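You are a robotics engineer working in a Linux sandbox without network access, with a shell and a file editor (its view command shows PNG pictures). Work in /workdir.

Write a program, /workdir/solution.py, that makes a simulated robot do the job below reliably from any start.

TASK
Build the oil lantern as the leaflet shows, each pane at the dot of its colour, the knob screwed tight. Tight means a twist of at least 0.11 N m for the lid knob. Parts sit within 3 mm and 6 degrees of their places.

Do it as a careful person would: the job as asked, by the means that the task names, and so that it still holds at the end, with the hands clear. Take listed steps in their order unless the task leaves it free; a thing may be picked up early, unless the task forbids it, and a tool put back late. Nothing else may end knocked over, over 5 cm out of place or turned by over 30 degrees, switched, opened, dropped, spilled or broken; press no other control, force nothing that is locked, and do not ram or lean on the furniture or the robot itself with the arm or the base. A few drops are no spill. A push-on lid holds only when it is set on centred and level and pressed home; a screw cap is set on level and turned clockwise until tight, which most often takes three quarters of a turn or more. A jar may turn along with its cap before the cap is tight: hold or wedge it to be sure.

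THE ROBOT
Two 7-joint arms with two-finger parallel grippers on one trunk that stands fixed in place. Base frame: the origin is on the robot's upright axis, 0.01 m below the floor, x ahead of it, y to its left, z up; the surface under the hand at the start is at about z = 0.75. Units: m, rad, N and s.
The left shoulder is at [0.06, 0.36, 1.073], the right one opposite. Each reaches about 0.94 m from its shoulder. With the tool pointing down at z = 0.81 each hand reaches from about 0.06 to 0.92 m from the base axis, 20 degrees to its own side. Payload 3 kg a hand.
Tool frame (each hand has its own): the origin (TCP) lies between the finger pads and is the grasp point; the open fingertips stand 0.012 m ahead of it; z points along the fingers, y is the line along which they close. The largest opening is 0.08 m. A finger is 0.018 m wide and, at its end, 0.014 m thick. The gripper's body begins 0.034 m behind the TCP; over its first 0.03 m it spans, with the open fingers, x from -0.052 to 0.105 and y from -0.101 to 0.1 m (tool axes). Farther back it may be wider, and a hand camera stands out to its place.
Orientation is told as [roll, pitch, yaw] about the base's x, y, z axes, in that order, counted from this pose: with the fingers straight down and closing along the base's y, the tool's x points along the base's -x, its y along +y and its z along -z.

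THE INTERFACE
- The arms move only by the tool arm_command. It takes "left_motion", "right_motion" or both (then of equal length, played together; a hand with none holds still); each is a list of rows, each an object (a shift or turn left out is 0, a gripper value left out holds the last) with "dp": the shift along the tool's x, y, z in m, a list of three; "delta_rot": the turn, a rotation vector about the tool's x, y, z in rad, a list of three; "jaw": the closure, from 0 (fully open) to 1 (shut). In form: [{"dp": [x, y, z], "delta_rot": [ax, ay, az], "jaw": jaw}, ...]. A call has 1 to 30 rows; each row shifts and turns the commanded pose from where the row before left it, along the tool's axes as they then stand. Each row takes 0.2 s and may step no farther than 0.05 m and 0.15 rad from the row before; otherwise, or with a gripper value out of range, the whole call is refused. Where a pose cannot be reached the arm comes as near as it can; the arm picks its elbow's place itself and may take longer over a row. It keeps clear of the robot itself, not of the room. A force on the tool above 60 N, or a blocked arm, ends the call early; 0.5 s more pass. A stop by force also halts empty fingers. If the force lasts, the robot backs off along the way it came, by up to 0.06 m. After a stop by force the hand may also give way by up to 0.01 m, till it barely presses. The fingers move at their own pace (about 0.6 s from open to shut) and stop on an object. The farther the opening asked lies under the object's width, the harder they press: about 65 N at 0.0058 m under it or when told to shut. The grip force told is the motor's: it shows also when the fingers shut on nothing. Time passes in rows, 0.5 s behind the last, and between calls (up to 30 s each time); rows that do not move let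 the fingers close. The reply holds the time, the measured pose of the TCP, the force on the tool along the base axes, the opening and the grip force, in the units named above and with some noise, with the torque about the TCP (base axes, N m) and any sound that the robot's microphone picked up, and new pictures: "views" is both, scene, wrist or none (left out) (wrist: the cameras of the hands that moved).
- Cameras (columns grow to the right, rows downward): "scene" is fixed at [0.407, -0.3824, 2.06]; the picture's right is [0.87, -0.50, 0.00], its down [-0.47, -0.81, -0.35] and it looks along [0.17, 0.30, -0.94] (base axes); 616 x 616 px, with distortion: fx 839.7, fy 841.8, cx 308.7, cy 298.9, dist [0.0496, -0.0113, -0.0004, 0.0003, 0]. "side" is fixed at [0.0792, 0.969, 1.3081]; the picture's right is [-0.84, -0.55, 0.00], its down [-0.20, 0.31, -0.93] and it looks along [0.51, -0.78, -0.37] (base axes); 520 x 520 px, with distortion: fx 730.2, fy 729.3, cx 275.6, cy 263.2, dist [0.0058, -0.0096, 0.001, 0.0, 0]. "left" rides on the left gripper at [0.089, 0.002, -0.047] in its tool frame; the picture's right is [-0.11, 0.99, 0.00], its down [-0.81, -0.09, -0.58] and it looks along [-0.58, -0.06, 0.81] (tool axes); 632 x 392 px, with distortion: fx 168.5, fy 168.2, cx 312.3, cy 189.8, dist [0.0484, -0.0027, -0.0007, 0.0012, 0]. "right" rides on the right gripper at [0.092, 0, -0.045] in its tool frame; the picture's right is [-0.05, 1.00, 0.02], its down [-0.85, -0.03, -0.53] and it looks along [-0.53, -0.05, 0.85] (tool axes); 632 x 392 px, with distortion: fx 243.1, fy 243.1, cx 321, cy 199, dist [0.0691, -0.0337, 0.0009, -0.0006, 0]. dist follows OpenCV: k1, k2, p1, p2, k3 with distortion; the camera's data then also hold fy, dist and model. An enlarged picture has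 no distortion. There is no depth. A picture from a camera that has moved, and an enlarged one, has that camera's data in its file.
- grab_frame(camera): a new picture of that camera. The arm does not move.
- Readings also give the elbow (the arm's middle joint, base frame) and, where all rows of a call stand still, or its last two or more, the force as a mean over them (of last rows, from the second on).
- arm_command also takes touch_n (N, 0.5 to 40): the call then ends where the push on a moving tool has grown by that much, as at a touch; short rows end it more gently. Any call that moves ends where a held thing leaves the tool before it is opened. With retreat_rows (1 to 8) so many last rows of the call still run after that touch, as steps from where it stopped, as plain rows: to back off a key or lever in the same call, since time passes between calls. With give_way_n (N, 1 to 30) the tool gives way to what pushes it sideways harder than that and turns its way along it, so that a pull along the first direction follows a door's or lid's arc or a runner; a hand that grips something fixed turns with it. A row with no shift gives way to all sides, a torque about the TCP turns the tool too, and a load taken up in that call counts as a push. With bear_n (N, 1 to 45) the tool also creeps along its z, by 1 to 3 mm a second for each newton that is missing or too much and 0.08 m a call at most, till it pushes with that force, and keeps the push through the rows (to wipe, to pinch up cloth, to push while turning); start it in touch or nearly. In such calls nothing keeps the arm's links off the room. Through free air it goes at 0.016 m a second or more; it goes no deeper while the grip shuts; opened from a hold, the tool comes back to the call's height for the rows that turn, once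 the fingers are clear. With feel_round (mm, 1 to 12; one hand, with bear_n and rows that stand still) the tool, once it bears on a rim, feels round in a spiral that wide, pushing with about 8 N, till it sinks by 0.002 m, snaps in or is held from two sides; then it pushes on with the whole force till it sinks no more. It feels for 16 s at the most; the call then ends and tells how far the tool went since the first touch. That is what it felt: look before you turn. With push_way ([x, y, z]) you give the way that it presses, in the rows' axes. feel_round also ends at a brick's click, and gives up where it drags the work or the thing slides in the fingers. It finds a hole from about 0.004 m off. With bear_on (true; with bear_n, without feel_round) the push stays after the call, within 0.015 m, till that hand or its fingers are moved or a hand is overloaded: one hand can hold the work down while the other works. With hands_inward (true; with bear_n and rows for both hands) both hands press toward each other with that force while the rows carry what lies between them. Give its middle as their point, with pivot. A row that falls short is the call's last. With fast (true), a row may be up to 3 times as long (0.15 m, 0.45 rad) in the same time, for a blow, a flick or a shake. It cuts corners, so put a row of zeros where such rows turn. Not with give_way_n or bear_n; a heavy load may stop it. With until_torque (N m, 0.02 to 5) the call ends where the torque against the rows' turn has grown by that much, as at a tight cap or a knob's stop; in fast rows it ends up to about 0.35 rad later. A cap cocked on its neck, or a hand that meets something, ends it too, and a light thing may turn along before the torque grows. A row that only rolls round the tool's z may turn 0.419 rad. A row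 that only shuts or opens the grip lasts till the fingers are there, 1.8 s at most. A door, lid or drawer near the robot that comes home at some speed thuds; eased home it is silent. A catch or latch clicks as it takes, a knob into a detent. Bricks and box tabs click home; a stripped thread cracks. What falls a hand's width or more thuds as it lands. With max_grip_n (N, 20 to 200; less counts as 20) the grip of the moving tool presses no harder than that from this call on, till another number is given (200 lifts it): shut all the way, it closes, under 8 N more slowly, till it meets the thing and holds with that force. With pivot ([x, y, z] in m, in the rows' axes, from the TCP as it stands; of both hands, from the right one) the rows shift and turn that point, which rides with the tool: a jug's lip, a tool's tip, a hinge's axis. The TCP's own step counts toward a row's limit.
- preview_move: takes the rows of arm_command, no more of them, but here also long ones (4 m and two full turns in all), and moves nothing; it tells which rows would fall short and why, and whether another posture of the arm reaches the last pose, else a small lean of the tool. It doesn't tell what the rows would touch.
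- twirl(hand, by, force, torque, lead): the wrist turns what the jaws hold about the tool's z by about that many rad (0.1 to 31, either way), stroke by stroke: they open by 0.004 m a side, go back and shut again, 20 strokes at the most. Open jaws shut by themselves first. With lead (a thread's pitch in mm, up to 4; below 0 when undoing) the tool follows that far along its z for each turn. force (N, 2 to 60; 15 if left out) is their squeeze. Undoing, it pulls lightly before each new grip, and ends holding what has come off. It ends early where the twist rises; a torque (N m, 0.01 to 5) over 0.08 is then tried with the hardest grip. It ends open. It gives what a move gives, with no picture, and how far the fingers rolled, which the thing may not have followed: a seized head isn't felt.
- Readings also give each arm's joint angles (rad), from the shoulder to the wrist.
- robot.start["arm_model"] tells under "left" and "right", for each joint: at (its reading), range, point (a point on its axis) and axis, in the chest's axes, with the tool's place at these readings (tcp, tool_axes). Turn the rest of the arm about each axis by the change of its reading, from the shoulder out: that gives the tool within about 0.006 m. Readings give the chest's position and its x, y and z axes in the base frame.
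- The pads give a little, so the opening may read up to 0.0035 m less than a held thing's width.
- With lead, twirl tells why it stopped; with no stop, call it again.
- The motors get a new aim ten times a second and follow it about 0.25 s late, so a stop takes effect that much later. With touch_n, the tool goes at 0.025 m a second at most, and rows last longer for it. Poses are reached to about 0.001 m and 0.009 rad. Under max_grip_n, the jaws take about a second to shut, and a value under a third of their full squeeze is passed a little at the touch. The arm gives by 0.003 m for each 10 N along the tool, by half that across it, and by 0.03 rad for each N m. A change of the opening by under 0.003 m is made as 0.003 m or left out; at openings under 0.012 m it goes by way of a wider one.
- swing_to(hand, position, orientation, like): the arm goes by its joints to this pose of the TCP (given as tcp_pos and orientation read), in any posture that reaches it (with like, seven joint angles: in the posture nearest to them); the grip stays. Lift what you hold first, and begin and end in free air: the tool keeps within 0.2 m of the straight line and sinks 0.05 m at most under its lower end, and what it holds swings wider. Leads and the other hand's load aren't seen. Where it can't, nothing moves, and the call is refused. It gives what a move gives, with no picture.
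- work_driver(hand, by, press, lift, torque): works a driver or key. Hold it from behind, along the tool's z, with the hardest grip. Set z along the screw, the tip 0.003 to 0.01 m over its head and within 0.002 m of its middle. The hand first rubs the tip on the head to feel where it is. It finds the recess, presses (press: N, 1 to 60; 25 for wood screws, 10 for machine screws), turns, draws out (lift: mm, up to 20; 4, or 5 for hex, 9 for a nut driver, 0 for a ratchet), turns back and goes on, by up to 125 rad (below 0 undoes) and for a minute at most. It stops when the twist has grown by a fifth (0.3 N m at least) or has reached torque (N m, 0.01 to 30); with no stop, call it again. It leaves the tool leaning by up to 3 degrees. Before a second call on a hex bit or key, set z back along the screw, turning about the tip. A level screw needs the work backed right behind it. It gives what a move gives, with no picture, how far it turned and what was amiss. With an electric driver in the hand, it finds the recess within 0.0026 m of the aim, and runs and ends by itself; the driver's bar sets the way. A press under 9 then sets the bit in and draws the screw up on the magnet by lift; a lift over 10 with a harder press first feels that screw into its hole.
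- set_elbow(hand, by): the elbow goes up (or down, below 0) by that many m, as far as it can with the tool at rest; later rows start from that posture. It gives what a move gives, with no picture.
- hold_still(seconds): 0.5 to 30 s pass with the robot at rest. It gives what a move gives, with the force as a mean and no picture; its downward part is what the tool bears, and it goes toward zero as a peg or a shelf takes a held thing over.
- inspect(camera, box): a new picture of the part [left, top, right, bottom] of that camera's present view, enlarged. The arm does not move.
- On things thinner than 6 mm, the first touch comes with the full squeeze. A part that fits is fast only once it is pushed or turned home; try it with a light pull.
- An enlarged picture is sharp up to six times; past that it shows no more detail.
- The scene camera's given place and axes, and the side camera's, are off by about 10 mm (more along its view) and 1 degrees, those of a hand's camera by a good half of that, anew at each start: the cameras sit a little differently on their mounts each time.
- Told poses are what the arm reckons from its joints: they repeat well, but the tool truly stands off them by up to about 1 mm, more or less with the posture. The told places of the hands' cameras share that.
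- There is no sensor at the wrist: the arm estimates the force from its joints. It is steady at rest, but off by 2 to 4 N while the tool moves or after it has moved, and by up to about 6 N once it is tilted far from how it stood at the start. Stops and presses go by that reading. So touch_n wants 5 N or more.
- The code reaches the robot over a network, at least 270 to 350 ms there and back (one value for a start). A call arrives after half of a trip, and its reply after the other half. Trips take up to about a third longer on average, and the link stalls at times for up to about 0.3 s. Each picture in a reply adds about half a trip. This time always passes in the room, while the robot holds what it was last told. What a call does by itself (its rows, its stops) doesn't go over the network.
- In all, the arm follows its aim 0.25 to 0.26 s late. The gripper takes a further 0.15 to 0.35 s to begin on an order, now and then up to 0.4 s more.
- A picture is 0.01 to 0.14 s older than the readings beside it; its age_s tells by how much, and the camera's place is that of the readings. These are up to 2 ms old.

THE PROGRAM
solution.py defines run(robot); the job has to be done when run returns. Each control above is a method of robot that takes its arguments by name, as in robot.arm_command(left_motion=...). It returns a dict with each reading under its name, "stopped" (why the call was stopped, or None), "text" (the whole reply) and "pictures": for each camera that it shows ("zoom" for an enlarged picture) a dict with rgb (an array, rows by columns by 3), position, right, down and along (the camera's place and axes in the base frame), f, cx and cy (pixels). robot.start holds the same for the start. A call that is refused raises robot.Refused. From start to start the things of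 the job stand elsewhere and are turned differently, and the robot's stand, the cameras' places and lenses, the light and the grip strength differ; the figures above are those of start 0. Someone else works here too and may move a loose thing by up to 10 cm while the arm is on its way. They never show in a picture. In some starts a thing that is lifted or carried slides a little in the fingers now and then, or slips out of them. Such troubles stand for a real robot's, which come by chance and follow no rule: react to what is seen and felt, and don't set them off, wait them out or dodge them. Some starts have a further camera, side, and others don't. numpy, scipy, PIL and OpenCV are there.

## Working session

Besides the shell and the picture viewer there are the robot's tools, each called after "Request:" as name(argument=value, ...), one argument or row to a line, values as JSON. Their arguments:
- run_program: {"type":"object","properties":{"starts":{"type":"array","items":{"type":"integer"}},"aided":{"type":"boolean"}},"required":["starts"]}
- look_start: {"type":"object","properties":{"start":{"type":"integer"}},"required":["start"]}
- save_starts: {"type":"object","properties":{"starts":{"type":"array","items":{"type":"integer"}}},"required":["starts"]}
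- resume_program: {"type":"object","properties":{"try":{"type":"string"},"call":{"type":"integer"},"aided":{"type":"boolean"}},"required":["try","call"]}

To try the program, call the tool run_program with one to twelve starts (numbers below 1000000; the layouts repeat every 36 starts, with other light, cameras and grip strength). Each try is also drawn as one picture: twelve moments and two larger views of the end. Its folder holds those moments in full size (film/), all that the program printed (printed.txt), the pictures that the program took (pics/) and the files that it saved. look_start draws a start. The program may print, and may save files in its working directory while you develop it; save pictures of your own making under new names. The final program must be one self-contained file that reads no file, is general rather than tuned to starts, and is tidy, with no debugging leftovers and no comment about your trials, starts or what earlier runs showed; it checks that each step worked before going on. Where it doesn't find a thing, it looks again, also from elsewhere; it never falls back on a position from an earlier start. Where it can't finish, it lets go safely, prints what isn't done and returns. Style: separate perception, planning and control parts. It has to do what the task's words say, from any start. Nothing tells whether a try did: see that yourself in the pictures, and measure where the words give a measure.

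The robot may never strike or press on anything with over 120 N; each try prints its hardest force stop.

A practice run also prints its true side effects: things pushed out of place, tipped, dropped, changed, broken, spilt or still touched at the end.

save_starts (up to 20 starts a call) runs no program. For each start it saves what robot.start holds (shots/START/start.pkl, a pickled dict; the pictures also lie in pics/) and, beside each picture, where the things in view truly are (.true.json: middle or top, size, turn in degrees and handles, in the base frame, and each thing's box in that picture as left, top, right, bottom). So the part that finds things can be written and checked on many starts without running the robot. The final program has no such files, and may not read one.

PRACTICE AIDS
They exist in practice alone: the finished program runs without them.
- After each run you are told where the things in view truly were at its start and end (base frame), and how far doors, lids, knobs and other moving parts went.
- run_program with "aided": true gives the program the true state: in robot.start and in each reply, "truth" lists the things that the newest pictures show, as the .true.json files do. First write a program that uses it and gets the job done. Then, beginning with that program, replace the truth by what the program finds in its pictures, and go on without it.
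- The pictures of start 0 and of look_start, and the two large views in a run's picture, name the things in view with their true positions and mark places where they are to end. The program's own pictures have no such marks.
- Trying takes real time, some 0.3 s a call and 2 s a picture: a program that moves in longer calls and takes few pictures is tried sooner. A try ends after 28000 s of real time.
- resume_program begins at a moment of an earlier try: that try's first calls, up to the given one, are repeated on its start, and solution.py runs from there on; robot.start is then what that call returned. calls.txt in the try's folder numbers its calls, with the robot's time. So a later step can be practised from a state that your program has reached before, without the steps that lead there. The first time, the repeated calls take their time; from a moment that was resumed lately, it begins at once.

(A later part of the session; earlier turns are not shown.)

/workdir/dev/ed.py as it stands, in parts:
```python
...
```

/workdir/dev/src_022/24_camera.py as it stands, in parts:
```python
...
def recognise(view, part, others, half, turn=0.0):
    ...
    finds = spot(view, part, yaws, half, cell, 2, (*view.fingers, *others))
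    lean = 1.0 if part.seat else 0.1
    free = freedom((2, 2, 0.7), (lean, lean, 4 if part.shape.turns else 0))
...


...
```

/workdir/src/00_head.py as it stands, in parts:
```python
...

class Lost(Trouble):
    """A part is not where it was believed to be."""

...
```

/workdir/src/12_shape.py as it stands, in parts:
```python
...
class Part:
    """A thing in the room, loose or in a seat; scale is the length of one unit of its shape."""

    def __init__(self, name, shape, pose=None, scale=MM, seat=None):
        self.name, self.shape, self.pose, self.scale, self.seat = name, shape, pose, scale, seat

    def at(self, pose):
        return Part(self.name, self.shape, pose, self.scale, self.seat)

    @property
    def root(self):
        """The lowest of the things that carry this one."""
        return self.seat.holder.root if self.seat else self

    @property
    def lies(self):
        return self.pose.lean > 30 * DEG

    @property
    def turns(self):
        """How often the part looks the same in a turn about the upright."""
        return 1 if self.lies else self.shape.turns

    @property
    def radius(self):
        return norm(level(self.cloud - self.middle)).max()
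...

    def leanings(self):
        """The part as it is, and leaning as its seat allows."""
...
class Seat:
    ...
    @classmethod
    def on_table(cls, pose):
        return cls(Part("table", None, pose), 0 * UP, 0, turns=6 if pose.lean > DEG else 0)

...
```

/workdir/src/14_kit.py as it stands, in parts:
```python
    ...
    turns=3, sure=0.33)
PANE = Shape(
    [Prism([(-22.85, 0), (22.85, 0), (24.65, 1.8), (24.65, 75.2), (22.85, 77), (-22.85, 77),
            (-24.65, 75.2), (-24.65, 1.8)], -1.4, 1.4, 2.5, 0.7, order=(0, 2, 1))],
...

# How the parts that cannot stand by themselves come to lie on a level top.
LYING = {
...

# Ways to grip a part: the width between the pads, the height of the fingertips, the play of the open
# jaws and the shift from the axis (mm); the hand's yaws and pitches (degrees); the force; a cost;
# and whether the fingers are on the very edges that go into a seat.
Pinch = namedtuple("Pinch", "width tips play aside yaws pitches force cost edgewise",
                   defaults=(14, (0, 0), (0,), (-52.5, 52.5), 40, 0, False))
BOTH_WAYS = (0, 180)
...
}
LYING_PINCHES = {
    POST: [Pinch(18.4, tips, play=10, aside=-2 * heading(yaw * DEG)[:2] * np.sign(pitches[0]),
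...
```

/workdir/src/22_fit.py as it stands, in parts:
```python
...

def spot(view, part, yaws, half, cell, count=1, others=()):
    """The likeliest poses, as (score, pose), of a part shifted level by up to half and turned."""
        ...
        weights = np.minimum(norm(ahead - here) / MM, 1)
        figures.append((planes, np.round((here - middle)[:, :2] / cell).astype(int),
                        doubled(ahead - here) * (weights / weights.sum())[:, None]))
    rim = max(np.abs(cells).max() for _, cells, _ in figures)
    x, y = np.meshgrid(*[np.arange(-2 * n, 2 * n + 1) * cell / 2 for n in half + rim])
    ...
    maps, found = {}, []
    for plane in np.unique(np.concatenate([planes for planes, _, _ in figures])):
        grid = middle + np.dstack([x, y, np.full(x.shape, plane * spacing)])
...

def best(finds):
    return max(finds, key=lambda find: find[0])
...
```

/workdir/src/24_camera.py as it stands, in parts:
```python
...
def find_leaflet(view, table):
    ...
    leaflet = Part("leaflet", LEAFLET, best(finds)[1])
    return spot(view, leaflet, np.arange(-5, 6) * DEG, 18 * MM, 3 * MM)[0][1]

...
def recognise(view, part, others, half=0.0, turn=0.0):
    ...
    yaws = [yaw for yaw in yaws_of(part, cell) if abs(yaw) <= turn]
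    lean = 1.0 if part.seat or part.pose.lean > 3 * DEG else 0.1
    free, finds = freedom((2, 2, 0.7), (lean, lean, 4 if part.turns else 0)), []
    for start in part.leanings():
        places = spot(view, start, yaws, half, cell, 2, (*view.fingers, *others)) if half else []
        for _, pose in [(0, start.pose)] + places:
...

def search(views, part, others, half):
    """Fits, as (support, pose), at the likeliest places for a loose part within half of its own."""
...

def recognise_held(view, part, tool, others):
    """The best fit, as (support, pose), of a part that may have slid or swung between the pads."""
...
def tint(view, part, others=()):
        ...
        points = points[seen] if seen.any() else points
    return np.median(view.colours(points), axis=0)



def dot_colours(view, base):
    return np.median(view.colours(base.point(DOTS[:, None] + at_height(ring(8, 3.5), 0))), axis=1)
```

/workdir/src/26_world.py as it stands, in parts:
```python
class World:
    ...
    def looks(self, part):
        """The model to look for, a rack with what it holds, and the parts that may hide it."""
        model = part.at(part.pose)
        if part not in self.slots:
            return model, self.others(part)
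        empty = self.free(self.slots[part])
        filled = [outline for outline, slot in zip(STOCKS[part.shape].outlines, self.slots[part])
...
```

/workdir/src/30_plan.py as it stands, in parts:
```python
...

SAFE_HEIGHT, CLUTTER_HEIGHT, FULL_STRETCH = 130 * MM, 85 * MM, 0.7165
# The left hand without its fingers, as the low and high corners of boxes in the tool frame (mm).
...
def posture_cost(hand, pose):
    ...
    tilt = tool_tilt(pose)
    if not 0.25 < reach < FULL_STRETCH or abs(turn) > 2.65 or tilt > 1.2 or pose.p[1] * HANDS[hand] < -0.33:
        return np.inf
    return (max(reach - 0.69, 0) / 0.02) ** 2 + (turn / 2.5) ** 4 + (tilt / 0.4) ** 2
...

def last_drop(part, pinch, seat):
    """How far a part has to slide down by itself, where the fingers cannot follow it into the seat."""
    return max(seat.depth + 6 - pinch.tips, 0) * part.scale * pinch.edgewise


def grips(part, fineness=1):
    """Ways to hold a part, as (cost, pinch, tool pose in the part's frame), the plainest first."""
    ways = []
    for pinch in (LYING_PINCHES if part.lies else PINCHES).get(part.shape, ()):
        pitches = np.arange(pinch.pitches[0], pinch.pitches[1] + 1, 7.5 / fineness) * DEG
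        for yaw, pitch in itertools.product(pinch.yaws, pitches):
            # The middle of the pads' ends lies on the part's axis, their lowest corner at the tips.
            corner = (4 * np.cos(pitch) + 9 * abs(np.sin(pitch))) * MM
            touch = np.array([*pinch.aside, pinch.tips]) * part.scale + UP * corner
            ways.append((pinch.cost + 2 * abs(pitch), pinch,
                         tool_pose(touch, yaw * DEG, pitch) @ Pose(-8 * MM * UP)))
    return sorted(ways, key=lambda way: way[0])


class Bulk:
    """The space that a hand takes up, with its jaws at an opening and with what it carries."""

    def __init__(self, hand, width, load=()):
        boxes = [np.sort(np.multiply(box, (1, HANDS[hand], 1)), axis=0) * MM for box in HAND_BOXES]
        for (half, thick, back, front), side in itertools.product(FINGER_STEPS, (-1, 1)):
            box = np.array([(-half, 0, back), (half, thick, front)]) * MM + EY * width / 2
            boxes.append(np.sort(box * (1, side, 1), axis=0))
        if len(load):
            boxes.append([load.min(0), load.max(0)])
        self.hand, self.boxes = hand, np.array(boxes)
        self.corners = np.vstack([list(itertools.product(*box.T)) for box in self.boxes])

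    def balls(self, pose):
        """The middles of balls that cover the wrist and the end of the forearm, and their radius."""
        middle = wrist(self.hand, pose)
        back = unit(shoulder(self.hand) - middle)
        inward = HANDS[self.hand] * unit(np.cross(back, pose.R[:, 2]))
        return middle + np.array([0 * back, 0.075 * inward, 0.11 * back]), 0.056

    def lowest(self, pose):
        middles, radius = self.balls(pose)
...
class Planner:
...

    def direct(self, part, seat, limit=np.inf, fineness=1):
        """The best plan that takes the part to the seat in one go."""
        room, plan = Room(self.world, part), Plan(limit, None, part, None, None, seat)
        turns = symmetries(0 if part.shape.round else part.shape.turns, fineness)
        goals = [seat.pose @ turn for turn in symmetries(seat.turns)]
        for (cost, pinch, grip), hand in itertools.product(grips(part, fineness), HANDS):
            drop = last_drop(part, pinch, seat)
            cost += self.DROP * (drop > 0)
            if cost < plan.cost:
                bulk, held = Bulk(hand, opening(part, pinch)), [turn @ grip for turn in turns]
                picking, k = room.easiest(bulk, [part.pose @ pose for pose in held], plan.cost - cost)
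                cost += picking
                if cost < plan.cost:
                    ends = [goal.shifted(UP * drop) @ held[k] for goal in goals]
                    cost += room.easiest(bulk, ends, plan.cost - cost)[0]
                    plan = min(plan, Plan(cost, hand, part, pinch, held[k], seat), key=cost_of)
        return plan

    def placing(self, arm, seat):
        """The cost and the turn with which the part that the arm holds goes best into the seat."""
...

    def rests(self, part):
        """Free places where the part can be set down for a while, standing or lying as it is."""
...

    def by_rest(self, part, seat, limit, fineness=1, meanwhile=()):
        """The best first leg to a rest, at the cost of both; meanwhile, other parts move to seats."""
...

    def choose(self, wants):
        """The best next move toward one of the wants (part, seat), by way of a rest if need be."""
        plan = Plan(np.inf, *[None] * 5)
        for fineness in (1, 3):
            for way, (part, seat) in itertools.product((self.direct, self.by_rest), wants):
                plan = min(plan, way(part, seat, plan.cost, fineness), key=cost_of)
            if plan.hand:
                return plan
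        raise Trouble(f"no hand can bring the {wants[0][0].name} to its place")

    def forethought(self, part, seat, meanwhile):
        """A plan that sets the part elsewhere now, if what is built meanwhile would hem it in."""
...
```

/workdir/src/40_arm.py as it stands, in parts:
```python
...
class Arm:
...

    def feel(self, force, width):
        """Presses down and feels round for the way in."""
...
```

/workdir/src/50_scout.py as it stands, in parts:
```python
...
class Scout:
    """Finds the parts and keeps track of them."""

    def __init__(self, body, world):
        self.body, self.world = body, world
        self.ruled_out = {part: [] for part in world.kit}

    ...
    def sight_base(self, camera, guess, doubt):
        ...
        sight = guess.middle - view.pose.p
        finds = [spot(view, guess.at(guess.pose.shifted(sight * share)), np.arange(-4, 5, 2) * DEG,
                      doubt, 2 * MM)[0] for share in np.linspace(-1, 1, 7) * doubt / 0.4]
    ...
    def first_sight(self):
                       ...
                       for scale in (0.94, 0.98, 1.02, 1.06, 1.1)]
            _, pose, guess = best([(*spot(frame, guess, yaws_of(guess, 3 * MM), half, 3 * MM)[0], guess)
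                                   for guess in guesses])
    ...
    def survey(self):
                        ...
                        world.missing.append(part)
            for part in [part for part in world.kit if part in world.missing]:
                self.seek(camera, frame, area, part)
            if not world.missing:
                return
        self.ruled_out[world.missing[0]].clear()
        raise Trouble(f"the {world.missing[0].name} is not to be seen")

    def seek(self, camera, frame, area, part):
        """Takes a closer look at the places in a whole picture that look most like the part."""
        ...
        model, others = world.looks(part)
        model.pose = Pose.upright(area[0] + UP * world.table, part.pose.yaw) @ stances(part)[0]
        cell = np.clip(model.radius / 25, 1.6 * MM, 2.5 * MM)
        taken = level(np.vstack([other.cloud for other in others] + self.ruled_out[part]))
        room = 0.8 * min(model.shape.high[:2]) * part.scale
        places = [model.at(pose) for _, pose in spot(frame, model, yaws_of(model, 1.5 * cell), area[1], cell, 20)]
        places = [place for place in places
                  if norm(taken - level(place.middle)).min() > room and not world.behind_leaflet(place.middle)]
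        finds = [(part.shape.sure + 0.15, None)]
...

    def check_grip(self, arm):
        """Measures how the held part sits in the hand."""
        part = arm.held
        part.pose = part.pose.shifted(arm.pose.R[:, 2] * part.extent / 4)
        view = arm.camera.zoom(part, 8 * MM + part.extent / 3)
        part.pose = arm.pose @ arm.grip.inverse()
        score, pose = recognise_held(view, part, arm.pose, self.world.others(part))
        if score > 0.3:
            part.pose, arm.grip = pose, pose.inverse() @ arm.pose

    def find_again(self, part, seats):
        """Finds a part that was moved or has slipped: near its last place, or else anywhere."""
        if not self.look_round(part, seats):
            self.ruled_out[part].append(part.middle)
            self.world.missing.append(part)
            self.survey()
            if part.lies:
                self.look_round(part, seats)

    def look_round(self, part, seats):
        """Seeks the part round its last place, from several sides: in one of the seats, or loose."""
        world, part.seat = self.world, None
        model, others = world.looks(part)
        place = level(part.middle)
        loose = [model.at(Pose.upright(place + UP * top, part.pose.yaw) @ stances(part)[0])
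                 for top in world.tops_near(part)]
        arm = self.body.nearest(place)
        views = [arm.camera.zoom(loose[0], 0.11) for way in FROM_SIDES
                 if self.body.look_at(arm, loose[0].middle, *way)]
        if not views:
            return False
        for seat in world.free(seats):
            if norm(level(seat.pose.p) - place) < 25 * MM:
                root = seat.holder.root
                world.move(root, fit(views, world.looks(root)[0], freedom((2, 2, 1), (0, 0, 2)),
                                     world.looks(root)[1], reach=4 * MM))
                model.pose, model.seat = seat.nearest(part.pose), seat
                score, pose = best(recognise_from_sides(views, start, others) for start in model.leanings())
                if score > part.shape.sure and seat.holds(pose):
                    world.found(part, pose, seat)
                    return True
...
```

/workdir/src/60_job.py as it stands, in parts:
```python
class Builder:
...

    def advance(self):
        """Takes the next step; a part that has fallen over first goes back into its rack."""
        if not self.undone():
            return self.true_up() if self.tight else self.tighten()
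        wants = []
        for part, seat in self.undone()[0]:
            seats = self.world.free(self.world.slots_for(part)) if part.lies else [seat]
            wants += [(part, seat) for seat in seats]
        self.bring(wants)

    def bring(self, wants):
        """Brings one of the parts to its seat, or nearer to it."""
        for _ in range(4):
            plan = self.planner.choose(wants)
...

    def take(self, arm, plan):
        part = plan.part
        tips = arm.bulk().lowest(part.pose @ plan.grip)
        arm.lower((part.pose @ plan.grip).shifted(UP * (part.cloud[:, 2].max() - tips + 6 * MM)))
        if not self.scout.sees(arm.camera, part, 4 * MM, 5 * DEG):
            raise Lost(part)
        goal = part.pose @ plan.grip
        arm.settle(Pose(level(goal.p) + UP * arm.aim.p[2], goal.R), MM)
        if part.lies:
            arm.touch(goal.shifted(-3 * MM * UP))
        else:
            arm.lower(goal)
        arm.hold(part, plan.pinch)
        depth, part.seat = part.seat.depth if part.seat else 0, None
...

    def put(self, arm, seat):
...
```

```bash
cd /workdir && rm -rf dev/src_033 && cp -r src dev/src_033 && cd dev && python3 - <<'E'
from ed import *
# ---- shapes
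sub('12','''    """A thing in the room, loose or in a seat; scale is the length of one unit of its shape."""
''','''    """A thing in the room, loose or in a seat; scale is the length of one unit of its shape.

    rolled tells that its turn about its own axis is not known.
    """

    rolled = False
''')
sub('12','return self.pose.lean > 30 * DEG','return self.pose.lean > 8 * DEG')
sub('12','''    def leanings(self):''','''    @property
    def floor(self):
        return self.cloud[:, 2].min()

    def resting(self, place, turn):
        """The part, turned so, with its middle over the place and its lowest point at its height."""
        part = self.at(Pose(R=turn))
        return self.at(Pose(place - level(part.middle) - UP * part.floor, turn))

    def clashes(self, others):
        """Whether much of the part lies inside other things."""
        core = (self.cloud + self.middle) / 2
        return any(other.shape.holds(other.pose.local(core) / other.scale).mean() > 0.15
                   for other in others if norm(other.middle - self.middle) < other.extent + self.extent)

    def leanings(self):''')
sub('12','''    def on_table(cls, pose):
        return cls(Part("table", None, pose), 0 * UP, 0, turns=6 if pose.lean > DEG else 0)''','''    def on_table(cls, part):
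        return cls(Part("table", None, part.pose), 0 * UP, 0, turns=2 if part.shape is PANE else 0)''')
between('14','# How the parts that cannot stand','# Ways to grip a part','''# The plain ways in which a loose part rests, and others in which it may lean on something.
TIPPED = [rot(EX * lean * DEG) for lean in range(0, 181, 15)]
UPRIGHT, FLAT, OVERTURNED = TIPPED[::6]
STANCES = {
    **{shape: ([UPRIGHT, FLAT, OVERTURNED], TIPPED) for shape in (DISH, CUP, CANDLE, BOWL, LID, KNOB)},
    **{shape: ([UPRIGHT], []) for shape in (BASE, POST_RACK, PANE_RACK)},
    CROWN: ([UPRIGHT], [rot(EX * lean * DEG) for lean in (8, 16, 24, 32, 40)]),
    POST: ([FLAT], TIPPED[1:6]),
    PANE: ([FLAT], TIPPED[1:6] + [turn @ rot(EY * np.pi / 2) for turn in TIPPED[1:6]]),
}

''')
sub('14','''PANE = Shape(
''','''ROD = Shape([Lathe([(0, 0), (9.15, 0), (9.15, 80), (2.78, 80), (2.78, 88.5), (1, 92.4), (0, 92.4)],
                   2.5, smooth=(4,))])
PANE = Shape(
''')
between('14','LYING_PINCHES = {',None,'''
# The same for parts that have fallen over; here the heights are those of the pads' middle.
ALL_ROUND = tuple(range(0, 360, 30))
FALLEN_PINCHES = {
    **{shape: [PINCHES[shape][0]._replace(tips=height, yaws=ALL_ROUND)]
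       for shape, height in ((DISH, 11), (CUP, 15), (CANDLE, 20), (BOWL, 16), (LID, 11), (KNOB, 12))},
    POST: [Pinch(18.2, height, play=10, yaws=ALL_ROUND, force=60) for height in (62, 46, 30, 14)],
    PANE: [Pinch(49.3, height, play=10, yaws=(90, 270), edgewise=True) for height in (66, 52, 38, 24, 11)]
    + [Pinch(2.8, height, play=10, aside=(x, 0), yaws=BOTH_WAYS)
       for x, height in ((0, 67), (15, 67), (-15, 67), (15, 50), (-15, 50))],
    CROWN: [PINCHES[CROWN][0]._replace(tips=9, aside=(0, y), yaws=ALL_ROUND[::2]) for y in (43, -43)],
}
''')
# ---- spot over several views
between('22','def spot(view','def best(','''def likeness(view, part, poses, half, cell, others):
    """For each pose, a map of how well the picture shows the part when it is shifted by so many cells."""
    eye, middle = view.pose.p, part.middle
    spacing = 2 * (eye[2] - middle[2]) / half.max()
    scores, figures = np.zeros((len(poses), *(2 * half[::-1] + 1))), {}
    for k, pose in enumerate(poses):
        # Each edge is carried along its line of sight onto the nearest of a few level planes.
        points, tangents = part.at(pose).edges(eye, others)
        if not len(points):
            return scores
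        planes = np.round((points[:, 2] - middle[2]) / spacing)
        drop = (middle[2] + planes * spacing - eye[2])[:, None]
        here, ahead = (eye + (p - eye) * drop / (p - eye)[:, 2:]
                       for p in (points, points + tangents * MM))
        weights = np.minimum(norm(ahead - here) / MM, 1)
        figures[k] = (planes, np.round((here - middle)[:, :2] / cell).astype(int),
                      doubled(ahead - here) * (weights / weights.sum())[:, None])
    rim = max(np.abs(cells).max() for _, cells, _ in figures.values())
    x, y = np.meshgrid(*[np.arange(-2 * n, 2 * n + 1) * cell / 2 for n in half + rim])
    tones, maps = view.tones(0.25 * cell / view.pixel_size(middle)), {}
    for plane in np.unique(np.concatenate([planes for planes, _, _ in figures.values()])):
        grid = middle + np.dstack([x, y, np.full(x.shape, plane * spacing)])
        ways = grain(view.sample(tones, grid), 0.025) * view.shows(grid)[..., None]
        ways = cv2.GaussianBlur(ways, (0, 0), 1.0)[::2, ::2]
        maps[plane] = ways - cv2.blur(ways, (15, 15))
    for k, (planes, cells, ways) in figures.items():
        for plane in np.unique(planes):
            kernel, chosen = np.zeros((2 * rim + 1, 2 * rim + 1, 2), np.float32), planes == plane
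            np.add.at(kernel, (cells[chosen, 1] + rim, cells[chosen, 0] + rim), ways[chosen])
            scores[k] += cv2.matchTemplate(maps[plane], kernel, cv2.TM_CCORR)
    return scores


def spot(views, part, yaws, half, cell, count=1, others=()):
    """The likeliest poses, as (score, pose), of a part shifted level by up to half and turned."""
    half, found = np.ceil(np.ones(2) * half / cell).astype(int), []
    poses = [part.pose.turned(UP * yaw, part.middle) for yaw in yaws]
    maps = np.mean([likeness(view, part, poses, half, cell, others) for view in views], axis=0)
    for pose, scores in zip(poses, maps):
        for _ in range(count):
            _, score, _, place = cv2.minMaxLoc(scores)
            found.append((score, pose.shifted(np.r_[(place - half) * cell, 0])))
            cv2.circle(scores, place, 6, -1, -1)
    return distinct(found, 6 * cell)[:count]


''')
sub('22','figures = np.zeros((len(poses), *(2 * half[::-1] + 1))), {}\n    for k, pose in enumerate(poses):','figures = np.zeros((len(poses), *(2 * half[::-1] + 1))), []\n    for pose in poses:')
sub('22','''        figures[k] = (planes, np.round((here - middle)[:, :2] / cell).astype(int),
                      doubled(ahead - here) * (weights / weights.sum())[:, None])''','''        figures.append((planes, np.round((here - middle)[:, :2] / cell).astype(int),
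                        doubled(ahead - here) * (weights / weights.sum())[:, None]))''')
sub('22','for _, cells, _ in figures.values())','for _, cells, _ in figures)')
sub('22','for planes, _, _ in figures.values()]','for planes, _, _ in figures]')
sub('22','in figures.items():','in enumerate(figures):')
sub('24','return spot(view, leaflet','return spot([view], leaflet')
sub('24','places = spot(view, start','places = spot([view], start')
between('24','def search(views','def recognise_held','''def search(views, starts, others, half):
    """Fits, as (support, pose), at the likeliest places for a loose part near any of the starts."""
    places = []
    for start in starts:
        cell = np.clip(start.extent / 20, 1.2 * MM, 2.5 * MM)
        places += [(score, start.at(pose))
                   for score, pose in spot(views, start, yaws_of(start, 1.3 * cell), half, cell, 4)]
    places = [place for _, place in sorted(places, key=lambda find: -find[0]) if not place.clashes(others)]
    return [recognise_from_sides(views, place, others) for place in places[:12]]


def settled(part, table):
    """The part's pose, made exact where it shows the part resting flat, or on the table."""
    up = part.pose.R[2]
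    sides = [unit(level(up))] if part.shape.round else [EY, -EY]
    face = max([UP, -UP, *sides], key=up.dot)
    if norm(face - up) < 4 * DEG:
        part = part.at(part.pose.turned(np.cross(part.pose.R @ face, UP), part.middle))
    return part.pose.shifted(UP * (table - part.floor) * (part.floor < table + 4 * MM))


''')
sub('24','''    return np.median(view.colours(points), axis=0)



''','''    return np.median(view.colours(points), axis=0)


''')
sub('24','lean = 1.0 if part.seat or part.pose.lean > 3 * DEG else 0.1','lean = 1.0 if part.seat else 0.1')
# ---- world
sub('26','''        part.seat = seat
        self.missing''','''        part.seat, part.rolled = seat, part.shape is POST and not seat
        self.missing''')
sub('26','''        model = part.at(part.pose)
        if part not in''','''        model = part.at(part.pose)
        if part.rolled:
            model.shape = ROD
        if part not in''')
# ---- planning
between('30','def last_drop(','class Bulk:','''def last_drop(part, pinch, seat):
    """How far a part may have to sink by itself, where the fingers cannot follow it all the way."""
    if not seat.depth:
        return 12 * MM * (pinch in FALLEN_PINCHES[part.shape])
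    return max(seat.depth + 6 - pinch.tips, 0) * part.scale * pinch.edgewise


def way_out(tool):
    """The steepest way in which open jaws leave what lies between them."""
    return unit(UP - tool.R[2, 1] * tool.R[:, 1])


def upright_grips(part, fineness):
    for pinch in PINCHES.get(part.shape, ()):
        pitches = np.arange(-52.5, 53, 7.5 / fineness) * DEG
        for yaw, pitch in itertools.product(pinch.yaws, pitches):
            # The middle of the pads' ends lies on the part's axis, their lowest corner at the tips.
            corner = (4 * np.cos(pitch) + 9 * abs(np.sin(pitch))) * MM
            touch = np.array([*pinch.aside, pinch.tips]) * part.scale + UP * corner
            yield pinch.cost + 2 * abs(pitch), pinch, tool_pose(touch, yaw * DEG, pitch) @ Pose(-8 * MM * UP)


def fallen_grips(part, fineness):
    cloud, floor = part.cloud, part.floor
    spin = bearing(part.pose.R[2]) * (part.shape.round or part.shape is POST)
    for pinch in FALLEN_PINCHES.get(part.shape, ()):
        bulk = Bulk("left", opening(part, pinch))
        tips = bulk.corners[bulk.corners[:, 2] > 0]
        for yaw, pitch in itertools.product(pinch.yaws, np.arange(-180, 180, 15 / fineness)):
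            frame = part.frame(UP * pinch.tips, spin + yaw * DEG) @ Pose(np.r_[pinch.aside, 0] * part.scale)
            tool = frame @ tool_pose(0 * UP, 0, pitch * DEG) @ Pose(-3 * MM * UP)
            tool = tool.shifted(UP * max(floor + 0.1 * MM - tool(tips)[:, 2].min(), 0))
            off_middle = abs(tool.local(frame.p) / MM - 3 * UP) / (9, 1.5, 9)
            if tool_tilt(tool) < MOST_TILT and abs(tool.R[2, 1]) < 0.7 and off_middle.max() < 0.95:
                passing = (tool.shifted(way_out(tool) * out * MM) for out in (0, 20, 40, 60))
                if all(bulk.gaps(pose, cloud).min() > 2 * MM for pose in passing):
                    yield 2 * off_middle.max() + 4 * abs(tool.R[2, 1]), pinch, part.pose.inverse() @ tool


def grips(part, fineness=1):
    """Ways to hold a part, as (cost, pinch, tool pose in the part's frame), the plainest first."""
    return sorted((fallen_grips if part.lies else upright_grips)(part, fineness), key=lambda way: way[0])


''')
sub('30','SAFE_HEIGHT, CLUTTER_HEIGHT, FULL_STRETCH = 130 * MM, 85 * MM, 0.7165','SAFE_HEIGHT, CLUTTER_HEIGHT, FULL_STRETCH, MOST_TILT = 130 * MM, 85 * MM, 0.7165, 1.2')
sub('30','''    if not 0.25 < reach < FULL_STRETCH or abs(turn) > 2.65 or tilt > 1.2 or pose.p[1] * HANDS[hand] < -0.33:
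''','''    crossed = pose.p[1] * HANDS[hand] < -0.33
    if not 0.25 < reach < FULL_STRETCH or abs(turn) > 2.65 or tilt > MOST_TILT or crossed:
''')
sub('14','''the hand's yaws and pitches (degrees); the force''','''the hand's yaws (degrees); the force''')
sub('14','''"width tips play aside yaws pitches force cost edgewise",
                   defaults=(14, (0, 0), (0,), (-52.5, 52.5), 40, 0, False))''','''"width tips play aside yaws force cost edgewise",
                   defaults=(14, (0, 0), (0,), 40, 0, False))''')
between('30','    def direct(self','    def placing(','''    def direct(self, part, seat, limit=np.inf, fineness=1):
        """The best plan that takes the part to the seat in one go."""
        room, plan = Room(self.world, part), Plan(limit, None, part, None, None, seat)
        turns = symmetries(0 if part.shape.round and not part.lies else part.turns, fineness)
        goals = [seat.pose @ turn for turn in symmetries(seat.turns)]
        for (cost, pinch, grip), hand in itertools.product(grips(part, fineness), HANDS):
            drop = last_drop(part, pinch, seat)
            cost += self.DROP * (drop * seat.depth > 0)
            if cost < plan.cost:
                bulk, held = Bulk(hand, opening(part, pinch)), [turn @ grip for turn in turns]
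                picking, k = room.easiest(bulk, [part.pose @ pose for pose in held], plan.cost - cost)
                cost += picking
                if cost < plan.cost:
                    ends = [goal.shifted(UP * drop) @ held[k] for goal in goals]
                    cost += room.easiest(bulk, ends, plan.cost - cost)[0]
                    plan = min(plan, Plan(cost, hand, part, pinch, held[k], seat), key=cost_of)
        return plan

''')
between('30','    def rests(self','    def by_rest(','''    def free_places(self, part):
        world = self.world
        taken = level(np.vstack([other.cloud for other in world.others(part)] + [world.clutter]))
        spots = [Pose((x, y, world.table)) for x in np.arange(0.45, 0.7, 0.04)
                 for y in np.arange(-0.32, 0.33, 0.04)]
        finds = [(min(norm(taken - level(spot.p)).min(), 0.15) - abs(spot.p[1]) / 10, spot) for spot in spots]
        return [spot.p for room, spot in distinct(finds, 0.12)[:4] if room > part.extent + 8 * MM]

    def stands(self, part):
        """Free seats in which the part can stand for a while."""
        if self.world.slots_for(part):
            return self.world.free(self.world.slots_for(part))
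        return [Seat.on_table(part.resting(place, UPRIGHT)) for place in self.free_places(part)]

    def rests(self, part):
        """Free seats in which the part can stay for a while, standing or lying as it is."""
        if not part.lies:
            return self.stands(part)
        spin = (np.pi / 2 - bearing(part.pose.R[2])) * (part.shape is not PANE)
        return [Seat.on_table(part.resting(place, rot(-UP * yaw * DEG) @ FLAT @ rot(UP * spin)))
                for place in self.free_places(part)[:3] for yaw in (90, 45, 135)]

''')
between('30','    def choose(self','    def forethought(','''    def choose(self, wants):
        """The best next move toward one of the wants (part, seat), by way of a rest if need be."""
        plan = Plan(np.inf, *[None] * 5)
        for fineness in (1, 3):
            for way, (part, seat) in itertools.product((self.direct, self.by_rest), wants):
                plan = min(plan, way(part, seat, plan.cost, fineness), key=cost_of)
            if plan.hand:
                return plan
        raise NoWay(f"no hand can bring the {wants[0][0].name} to its place")

''')
sub('00','''class Lost(Trouble):''','''class NoWay(Trouble):
    """No hand gets at a part, or at its place."""


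class Lost(Trouble):''')
# ---- scout
sub('50','finds = [spot(view, guess.at(','finds = [spot([view], guess.at(')
sub('50','(*spot(frame, guess,','(*spot([frame], guess,')
sub('50','''            for part in [part for part in world.kit if part in world.missing]:
                self.seek(camera, frame, area, part)
''','''            for part in world.kit:
                for turn in STANCES[part.shape][0][:None if part in self.doubted else 1]:
                    if part in world.missing:
                        self.seek(camera, frame, area, part, turn)
''')
sub('50','''        self.ruled_out[world.missing[0]].clear()
''','''        self.doubted.update(world.missing)
        self.ruled_out[world.missing[0]].clear()
''')
sub('50','''    """Finds the parts and keeps track of them."""
''','''    """Finds the parts and keeps track of them; those that are doubted may have fallen over."""
''')
sub('50','self.ruled_out = {part: [] for part in world.kit}','self.ruled_out, self.doubted = {part: [] for part in world.kit}, set()')
sub('50','def seek(self, camera, frame, area, part):','def seek(self, camera, frame, area, part, turn):')
sub('50','''        model.pose = Pose.upright(area[0] + UP * world.table, part.pose.yaw) @ stances(part)[0]
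''','''        model = model.resting(area[0] + UP * world.table, rot(UP * part.pose.yaw) @ turn)
''')
sub('50','''        places = [model.at(pose) for _, pose in spot(frame, model, yaws_of(model, 1.5 * cell), area[1], cell, 20)]
        places = [place for place in places
''','''        places = spot([frame], model, yaws_of(model, 1.5 * cell), area[1], cell, 20)
        places = [place for place in (model.at(pose) for _, pose in places)
''')
between('50','    def check_grip(self',None,'''    def check_grip(self, arm):
        """Measures how the held part sits in the hand."""
        model, others = self.world.looks(arm.held)
        slid = model.at(model.pose.shifted(arm.pose.R[:, 2] * model.extent / 4))
        view = arm.camera.zoom(slid, 8 * MM + model.extent / 3)
        score, pose = recognise_held(view, model.at(arm.pose @ arm.grip.inverse()), arm.pose, others)
        if score > 0.3:
            arm.held.pose, arm.grip = pose, pose.inverse() @ arm.pose

    def find_again(self, part, seats):
        """Finds a part that was moved or has slipped: near its last place, or else anywhere."""
        while not self.look_round(part, seats):
            self.ruled_out[part].append(part.middle)
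            self.doubted.add(part)
            self.world.missing.append(part)
            self.survey()

    def from_sides(self, part, margin):
        arm = self.body.nearest(part.middle)
        return [arm.camera.zoom(part, margin) for way in FROM_SIDES if self.body.look_at(arm, part.middle, *way)]

    def look_round(self, part, seats):
        """Seeks the part round its last place, from several sides: in one of the seats, or loose."""
        world, place = self.world, level(part.middle)
        world.found(part, part.pose)
        model, others = world.looks(part)
        views = self.from_sides(model.resting(place + UP * world.table, model.pose.R), 0.11)
        if not views or any(self.sits_in(views, part, seat) for seat in world.free(seats)):
            return bool(views)
        finds = []
        for turns in STANCES[part.shape]:
            if not finds or best(finds)[0] < 0.7:
                starts = [model.resting(place + UP * top, rot(UP * part.pose.yaw) @ turn)
                          for top in world.tops_near(part) for turn in turns]
                finds += search(views, starts, others, 0.12)
        return any(self.confirm(part, pose) for score, pose in distinct(finds, 20 * MM)[:2] if score > 0.3)

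    def sits_in(self, views, part, seat):
        """Whether the views show the part in the seat."""
        world, root = self.world, seat.holder.root
        if norm(level(seat.pose.p - part.middle)) > 50 * MM:
            return False
        model, others = world.looks(root)
        world.move(root, fit(views, model, freedom((2, 2, 1), (0, 0, 2)), others, reach=4 * MM))
        model = Part(part.name, part.shape, seat.nearest(part.pose), part.scale, seat)
        if part.rolled and not seat.turns:
            model.shape = ROD
        score, pose = best(recognise_from_sides(views, start, world.others(part)) for start in model.leanings())
        if score > model.shape.sure and seat.holds(pose):
            world.found(part, pose, seat)
        return part.seat is seat

    def confirm(self, part, pose):
        """Whether close views show the loose part about in this pose, with one end up or the other."""
        model, others = self.world.looks(part)
        model.pose = pose
        views = self.from_sides(model, 12 * MM)
        ends = [pose, pose.turned(np.pi * pose.R[:, 0], model.middle)][:1 + model.shape.round]
        score, model.pose = best([(0, pose)] + [recognise_from_sides(views, model.at(end), others)
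                                                for end in ends if views])
        if score < model.shape.sure + 0.08:
            return False
        if part.shape is PANE and model.pose.R[2, 2] < 0:
            model.pose = model.pose.turned(np.pi * model.pose.R[:, 1], model.middle)
        pose = settled(model, self.world.table)
        self.world.found(part, self.by_dots(views[0], pose) if part is self.world.base else pose)
        return True
''')
# ---- job
between('60','    def advance(self):','    def bring(self','''    def advance(self):
        """Takes the next step; a part that has fallen over is first stood up, as soon as it can be."""
        if not self.undone():
            return self.true_up() if self.tight else self.tighten()
        wants = self.undone()[0]
        standing = [(part, seat) for part, seat in wants if not part.lies]
        fallen = [(part, stand) for part, _ in wants if part.lies for stand in self.planner.stands(part)]
        if fallen and standing:
            with suppress(NoWay):
                return self.bring(fallen)
        self.bring(standing or fallen)

''')
between('60','    def take(self','    def put(self','''    def take(self, arm, plan):
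        part = plan.part
        goal = part.pose @ plan.grip
        clear = 30 * MM if part.lies else part.cloud[:, 2].max() - arm.bulk().lowest(goal) + 6 * MM
        back = clear * (way_out(goal) if part.lies else UP)
        arm.lower(goal.shifted(back))
        if not self.scout.sees(arm.camera, part, 4 * MM, 5 * DEG):
            raise Lost(part)
        goal = part.pose @ plan.grip
        arm.settle(goal.shifted(back), MM)
        if part.lies:
            arm.dip(goal, deeper=3 * MM * (arm.bulk().lowest(goal) < part.floor + MM))
        else:
            arm.lower(goal)
        arm.hold(part, plan.pinch)
        depth, part.seat = part.seat.depth if part.seat else 0, None
        arm.move(arm.aim.shifted(UP * (depth + 10) * part.scale), step=8 * MM)

''')
sub('60','''            part.pose, part.seat = seat.pose @ turn, seat if seat.holder.shape else None
            self.scout.locate(arm.camera, part, 0 if part.root is self.world.base else 4 * MM)
''','''            self.world.found(part, seat.pose @ turn, seat if seat.holder.shape else None)
            self.scout.locate(arm.camera, part, 0 if part.root is self.world.base else 4 * MM, np.pi)
''')
sub('60','arm.touch(goal(end - 3 * MM).shifted(aside))','arm.touch(goal((end if mouth else 0) - 3 * MM).shifted(aside))')
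sub('40','''    def feel(self''','''    def dip(self, pose, deeper):
        """Goes straight to the pose, and so much deeper if nothing stops the fingertips."""
        self.follow([pose, pose.shifted(-UP * deeper)], 2.5 * MM, touch_n=5)
        if norm(self.pose.p - pose.p) > 5 * MM:
            raise Trouble(f"the {self.hand} hand met something below it")

    def feel(self''')
E
python3 - <<'E'
import sys;sys.path.insert(0,'/workdir/dev')
from lib import *
r=rec('033_start54',164);v=r.view;p=r.part.at(r.result[1])
x,z=np.meshgrid(np.arange(-28,28,.25),np.arange(80,-3,-.25));a=v.sample(v.rgb,p.point(np.dstack([x,0*x,z])))
r=rec('031_start0',205);v=r.view;p=r.part.at(r.result[1]);b=v.sample(v.rgb,p.point(np.dstack([x,0*x+1.4*np.sign(p.pose.local(v.pose.p)[1]),z])))
r=rec('031_start19',68);c=overlay(r.view,[r.part.at(r.result[1])],crop=332)
cv2.imwrite('/workdir/view/a.png',np.hstack([b[...,::-1],c]))
E
```

```text
(no output)
```

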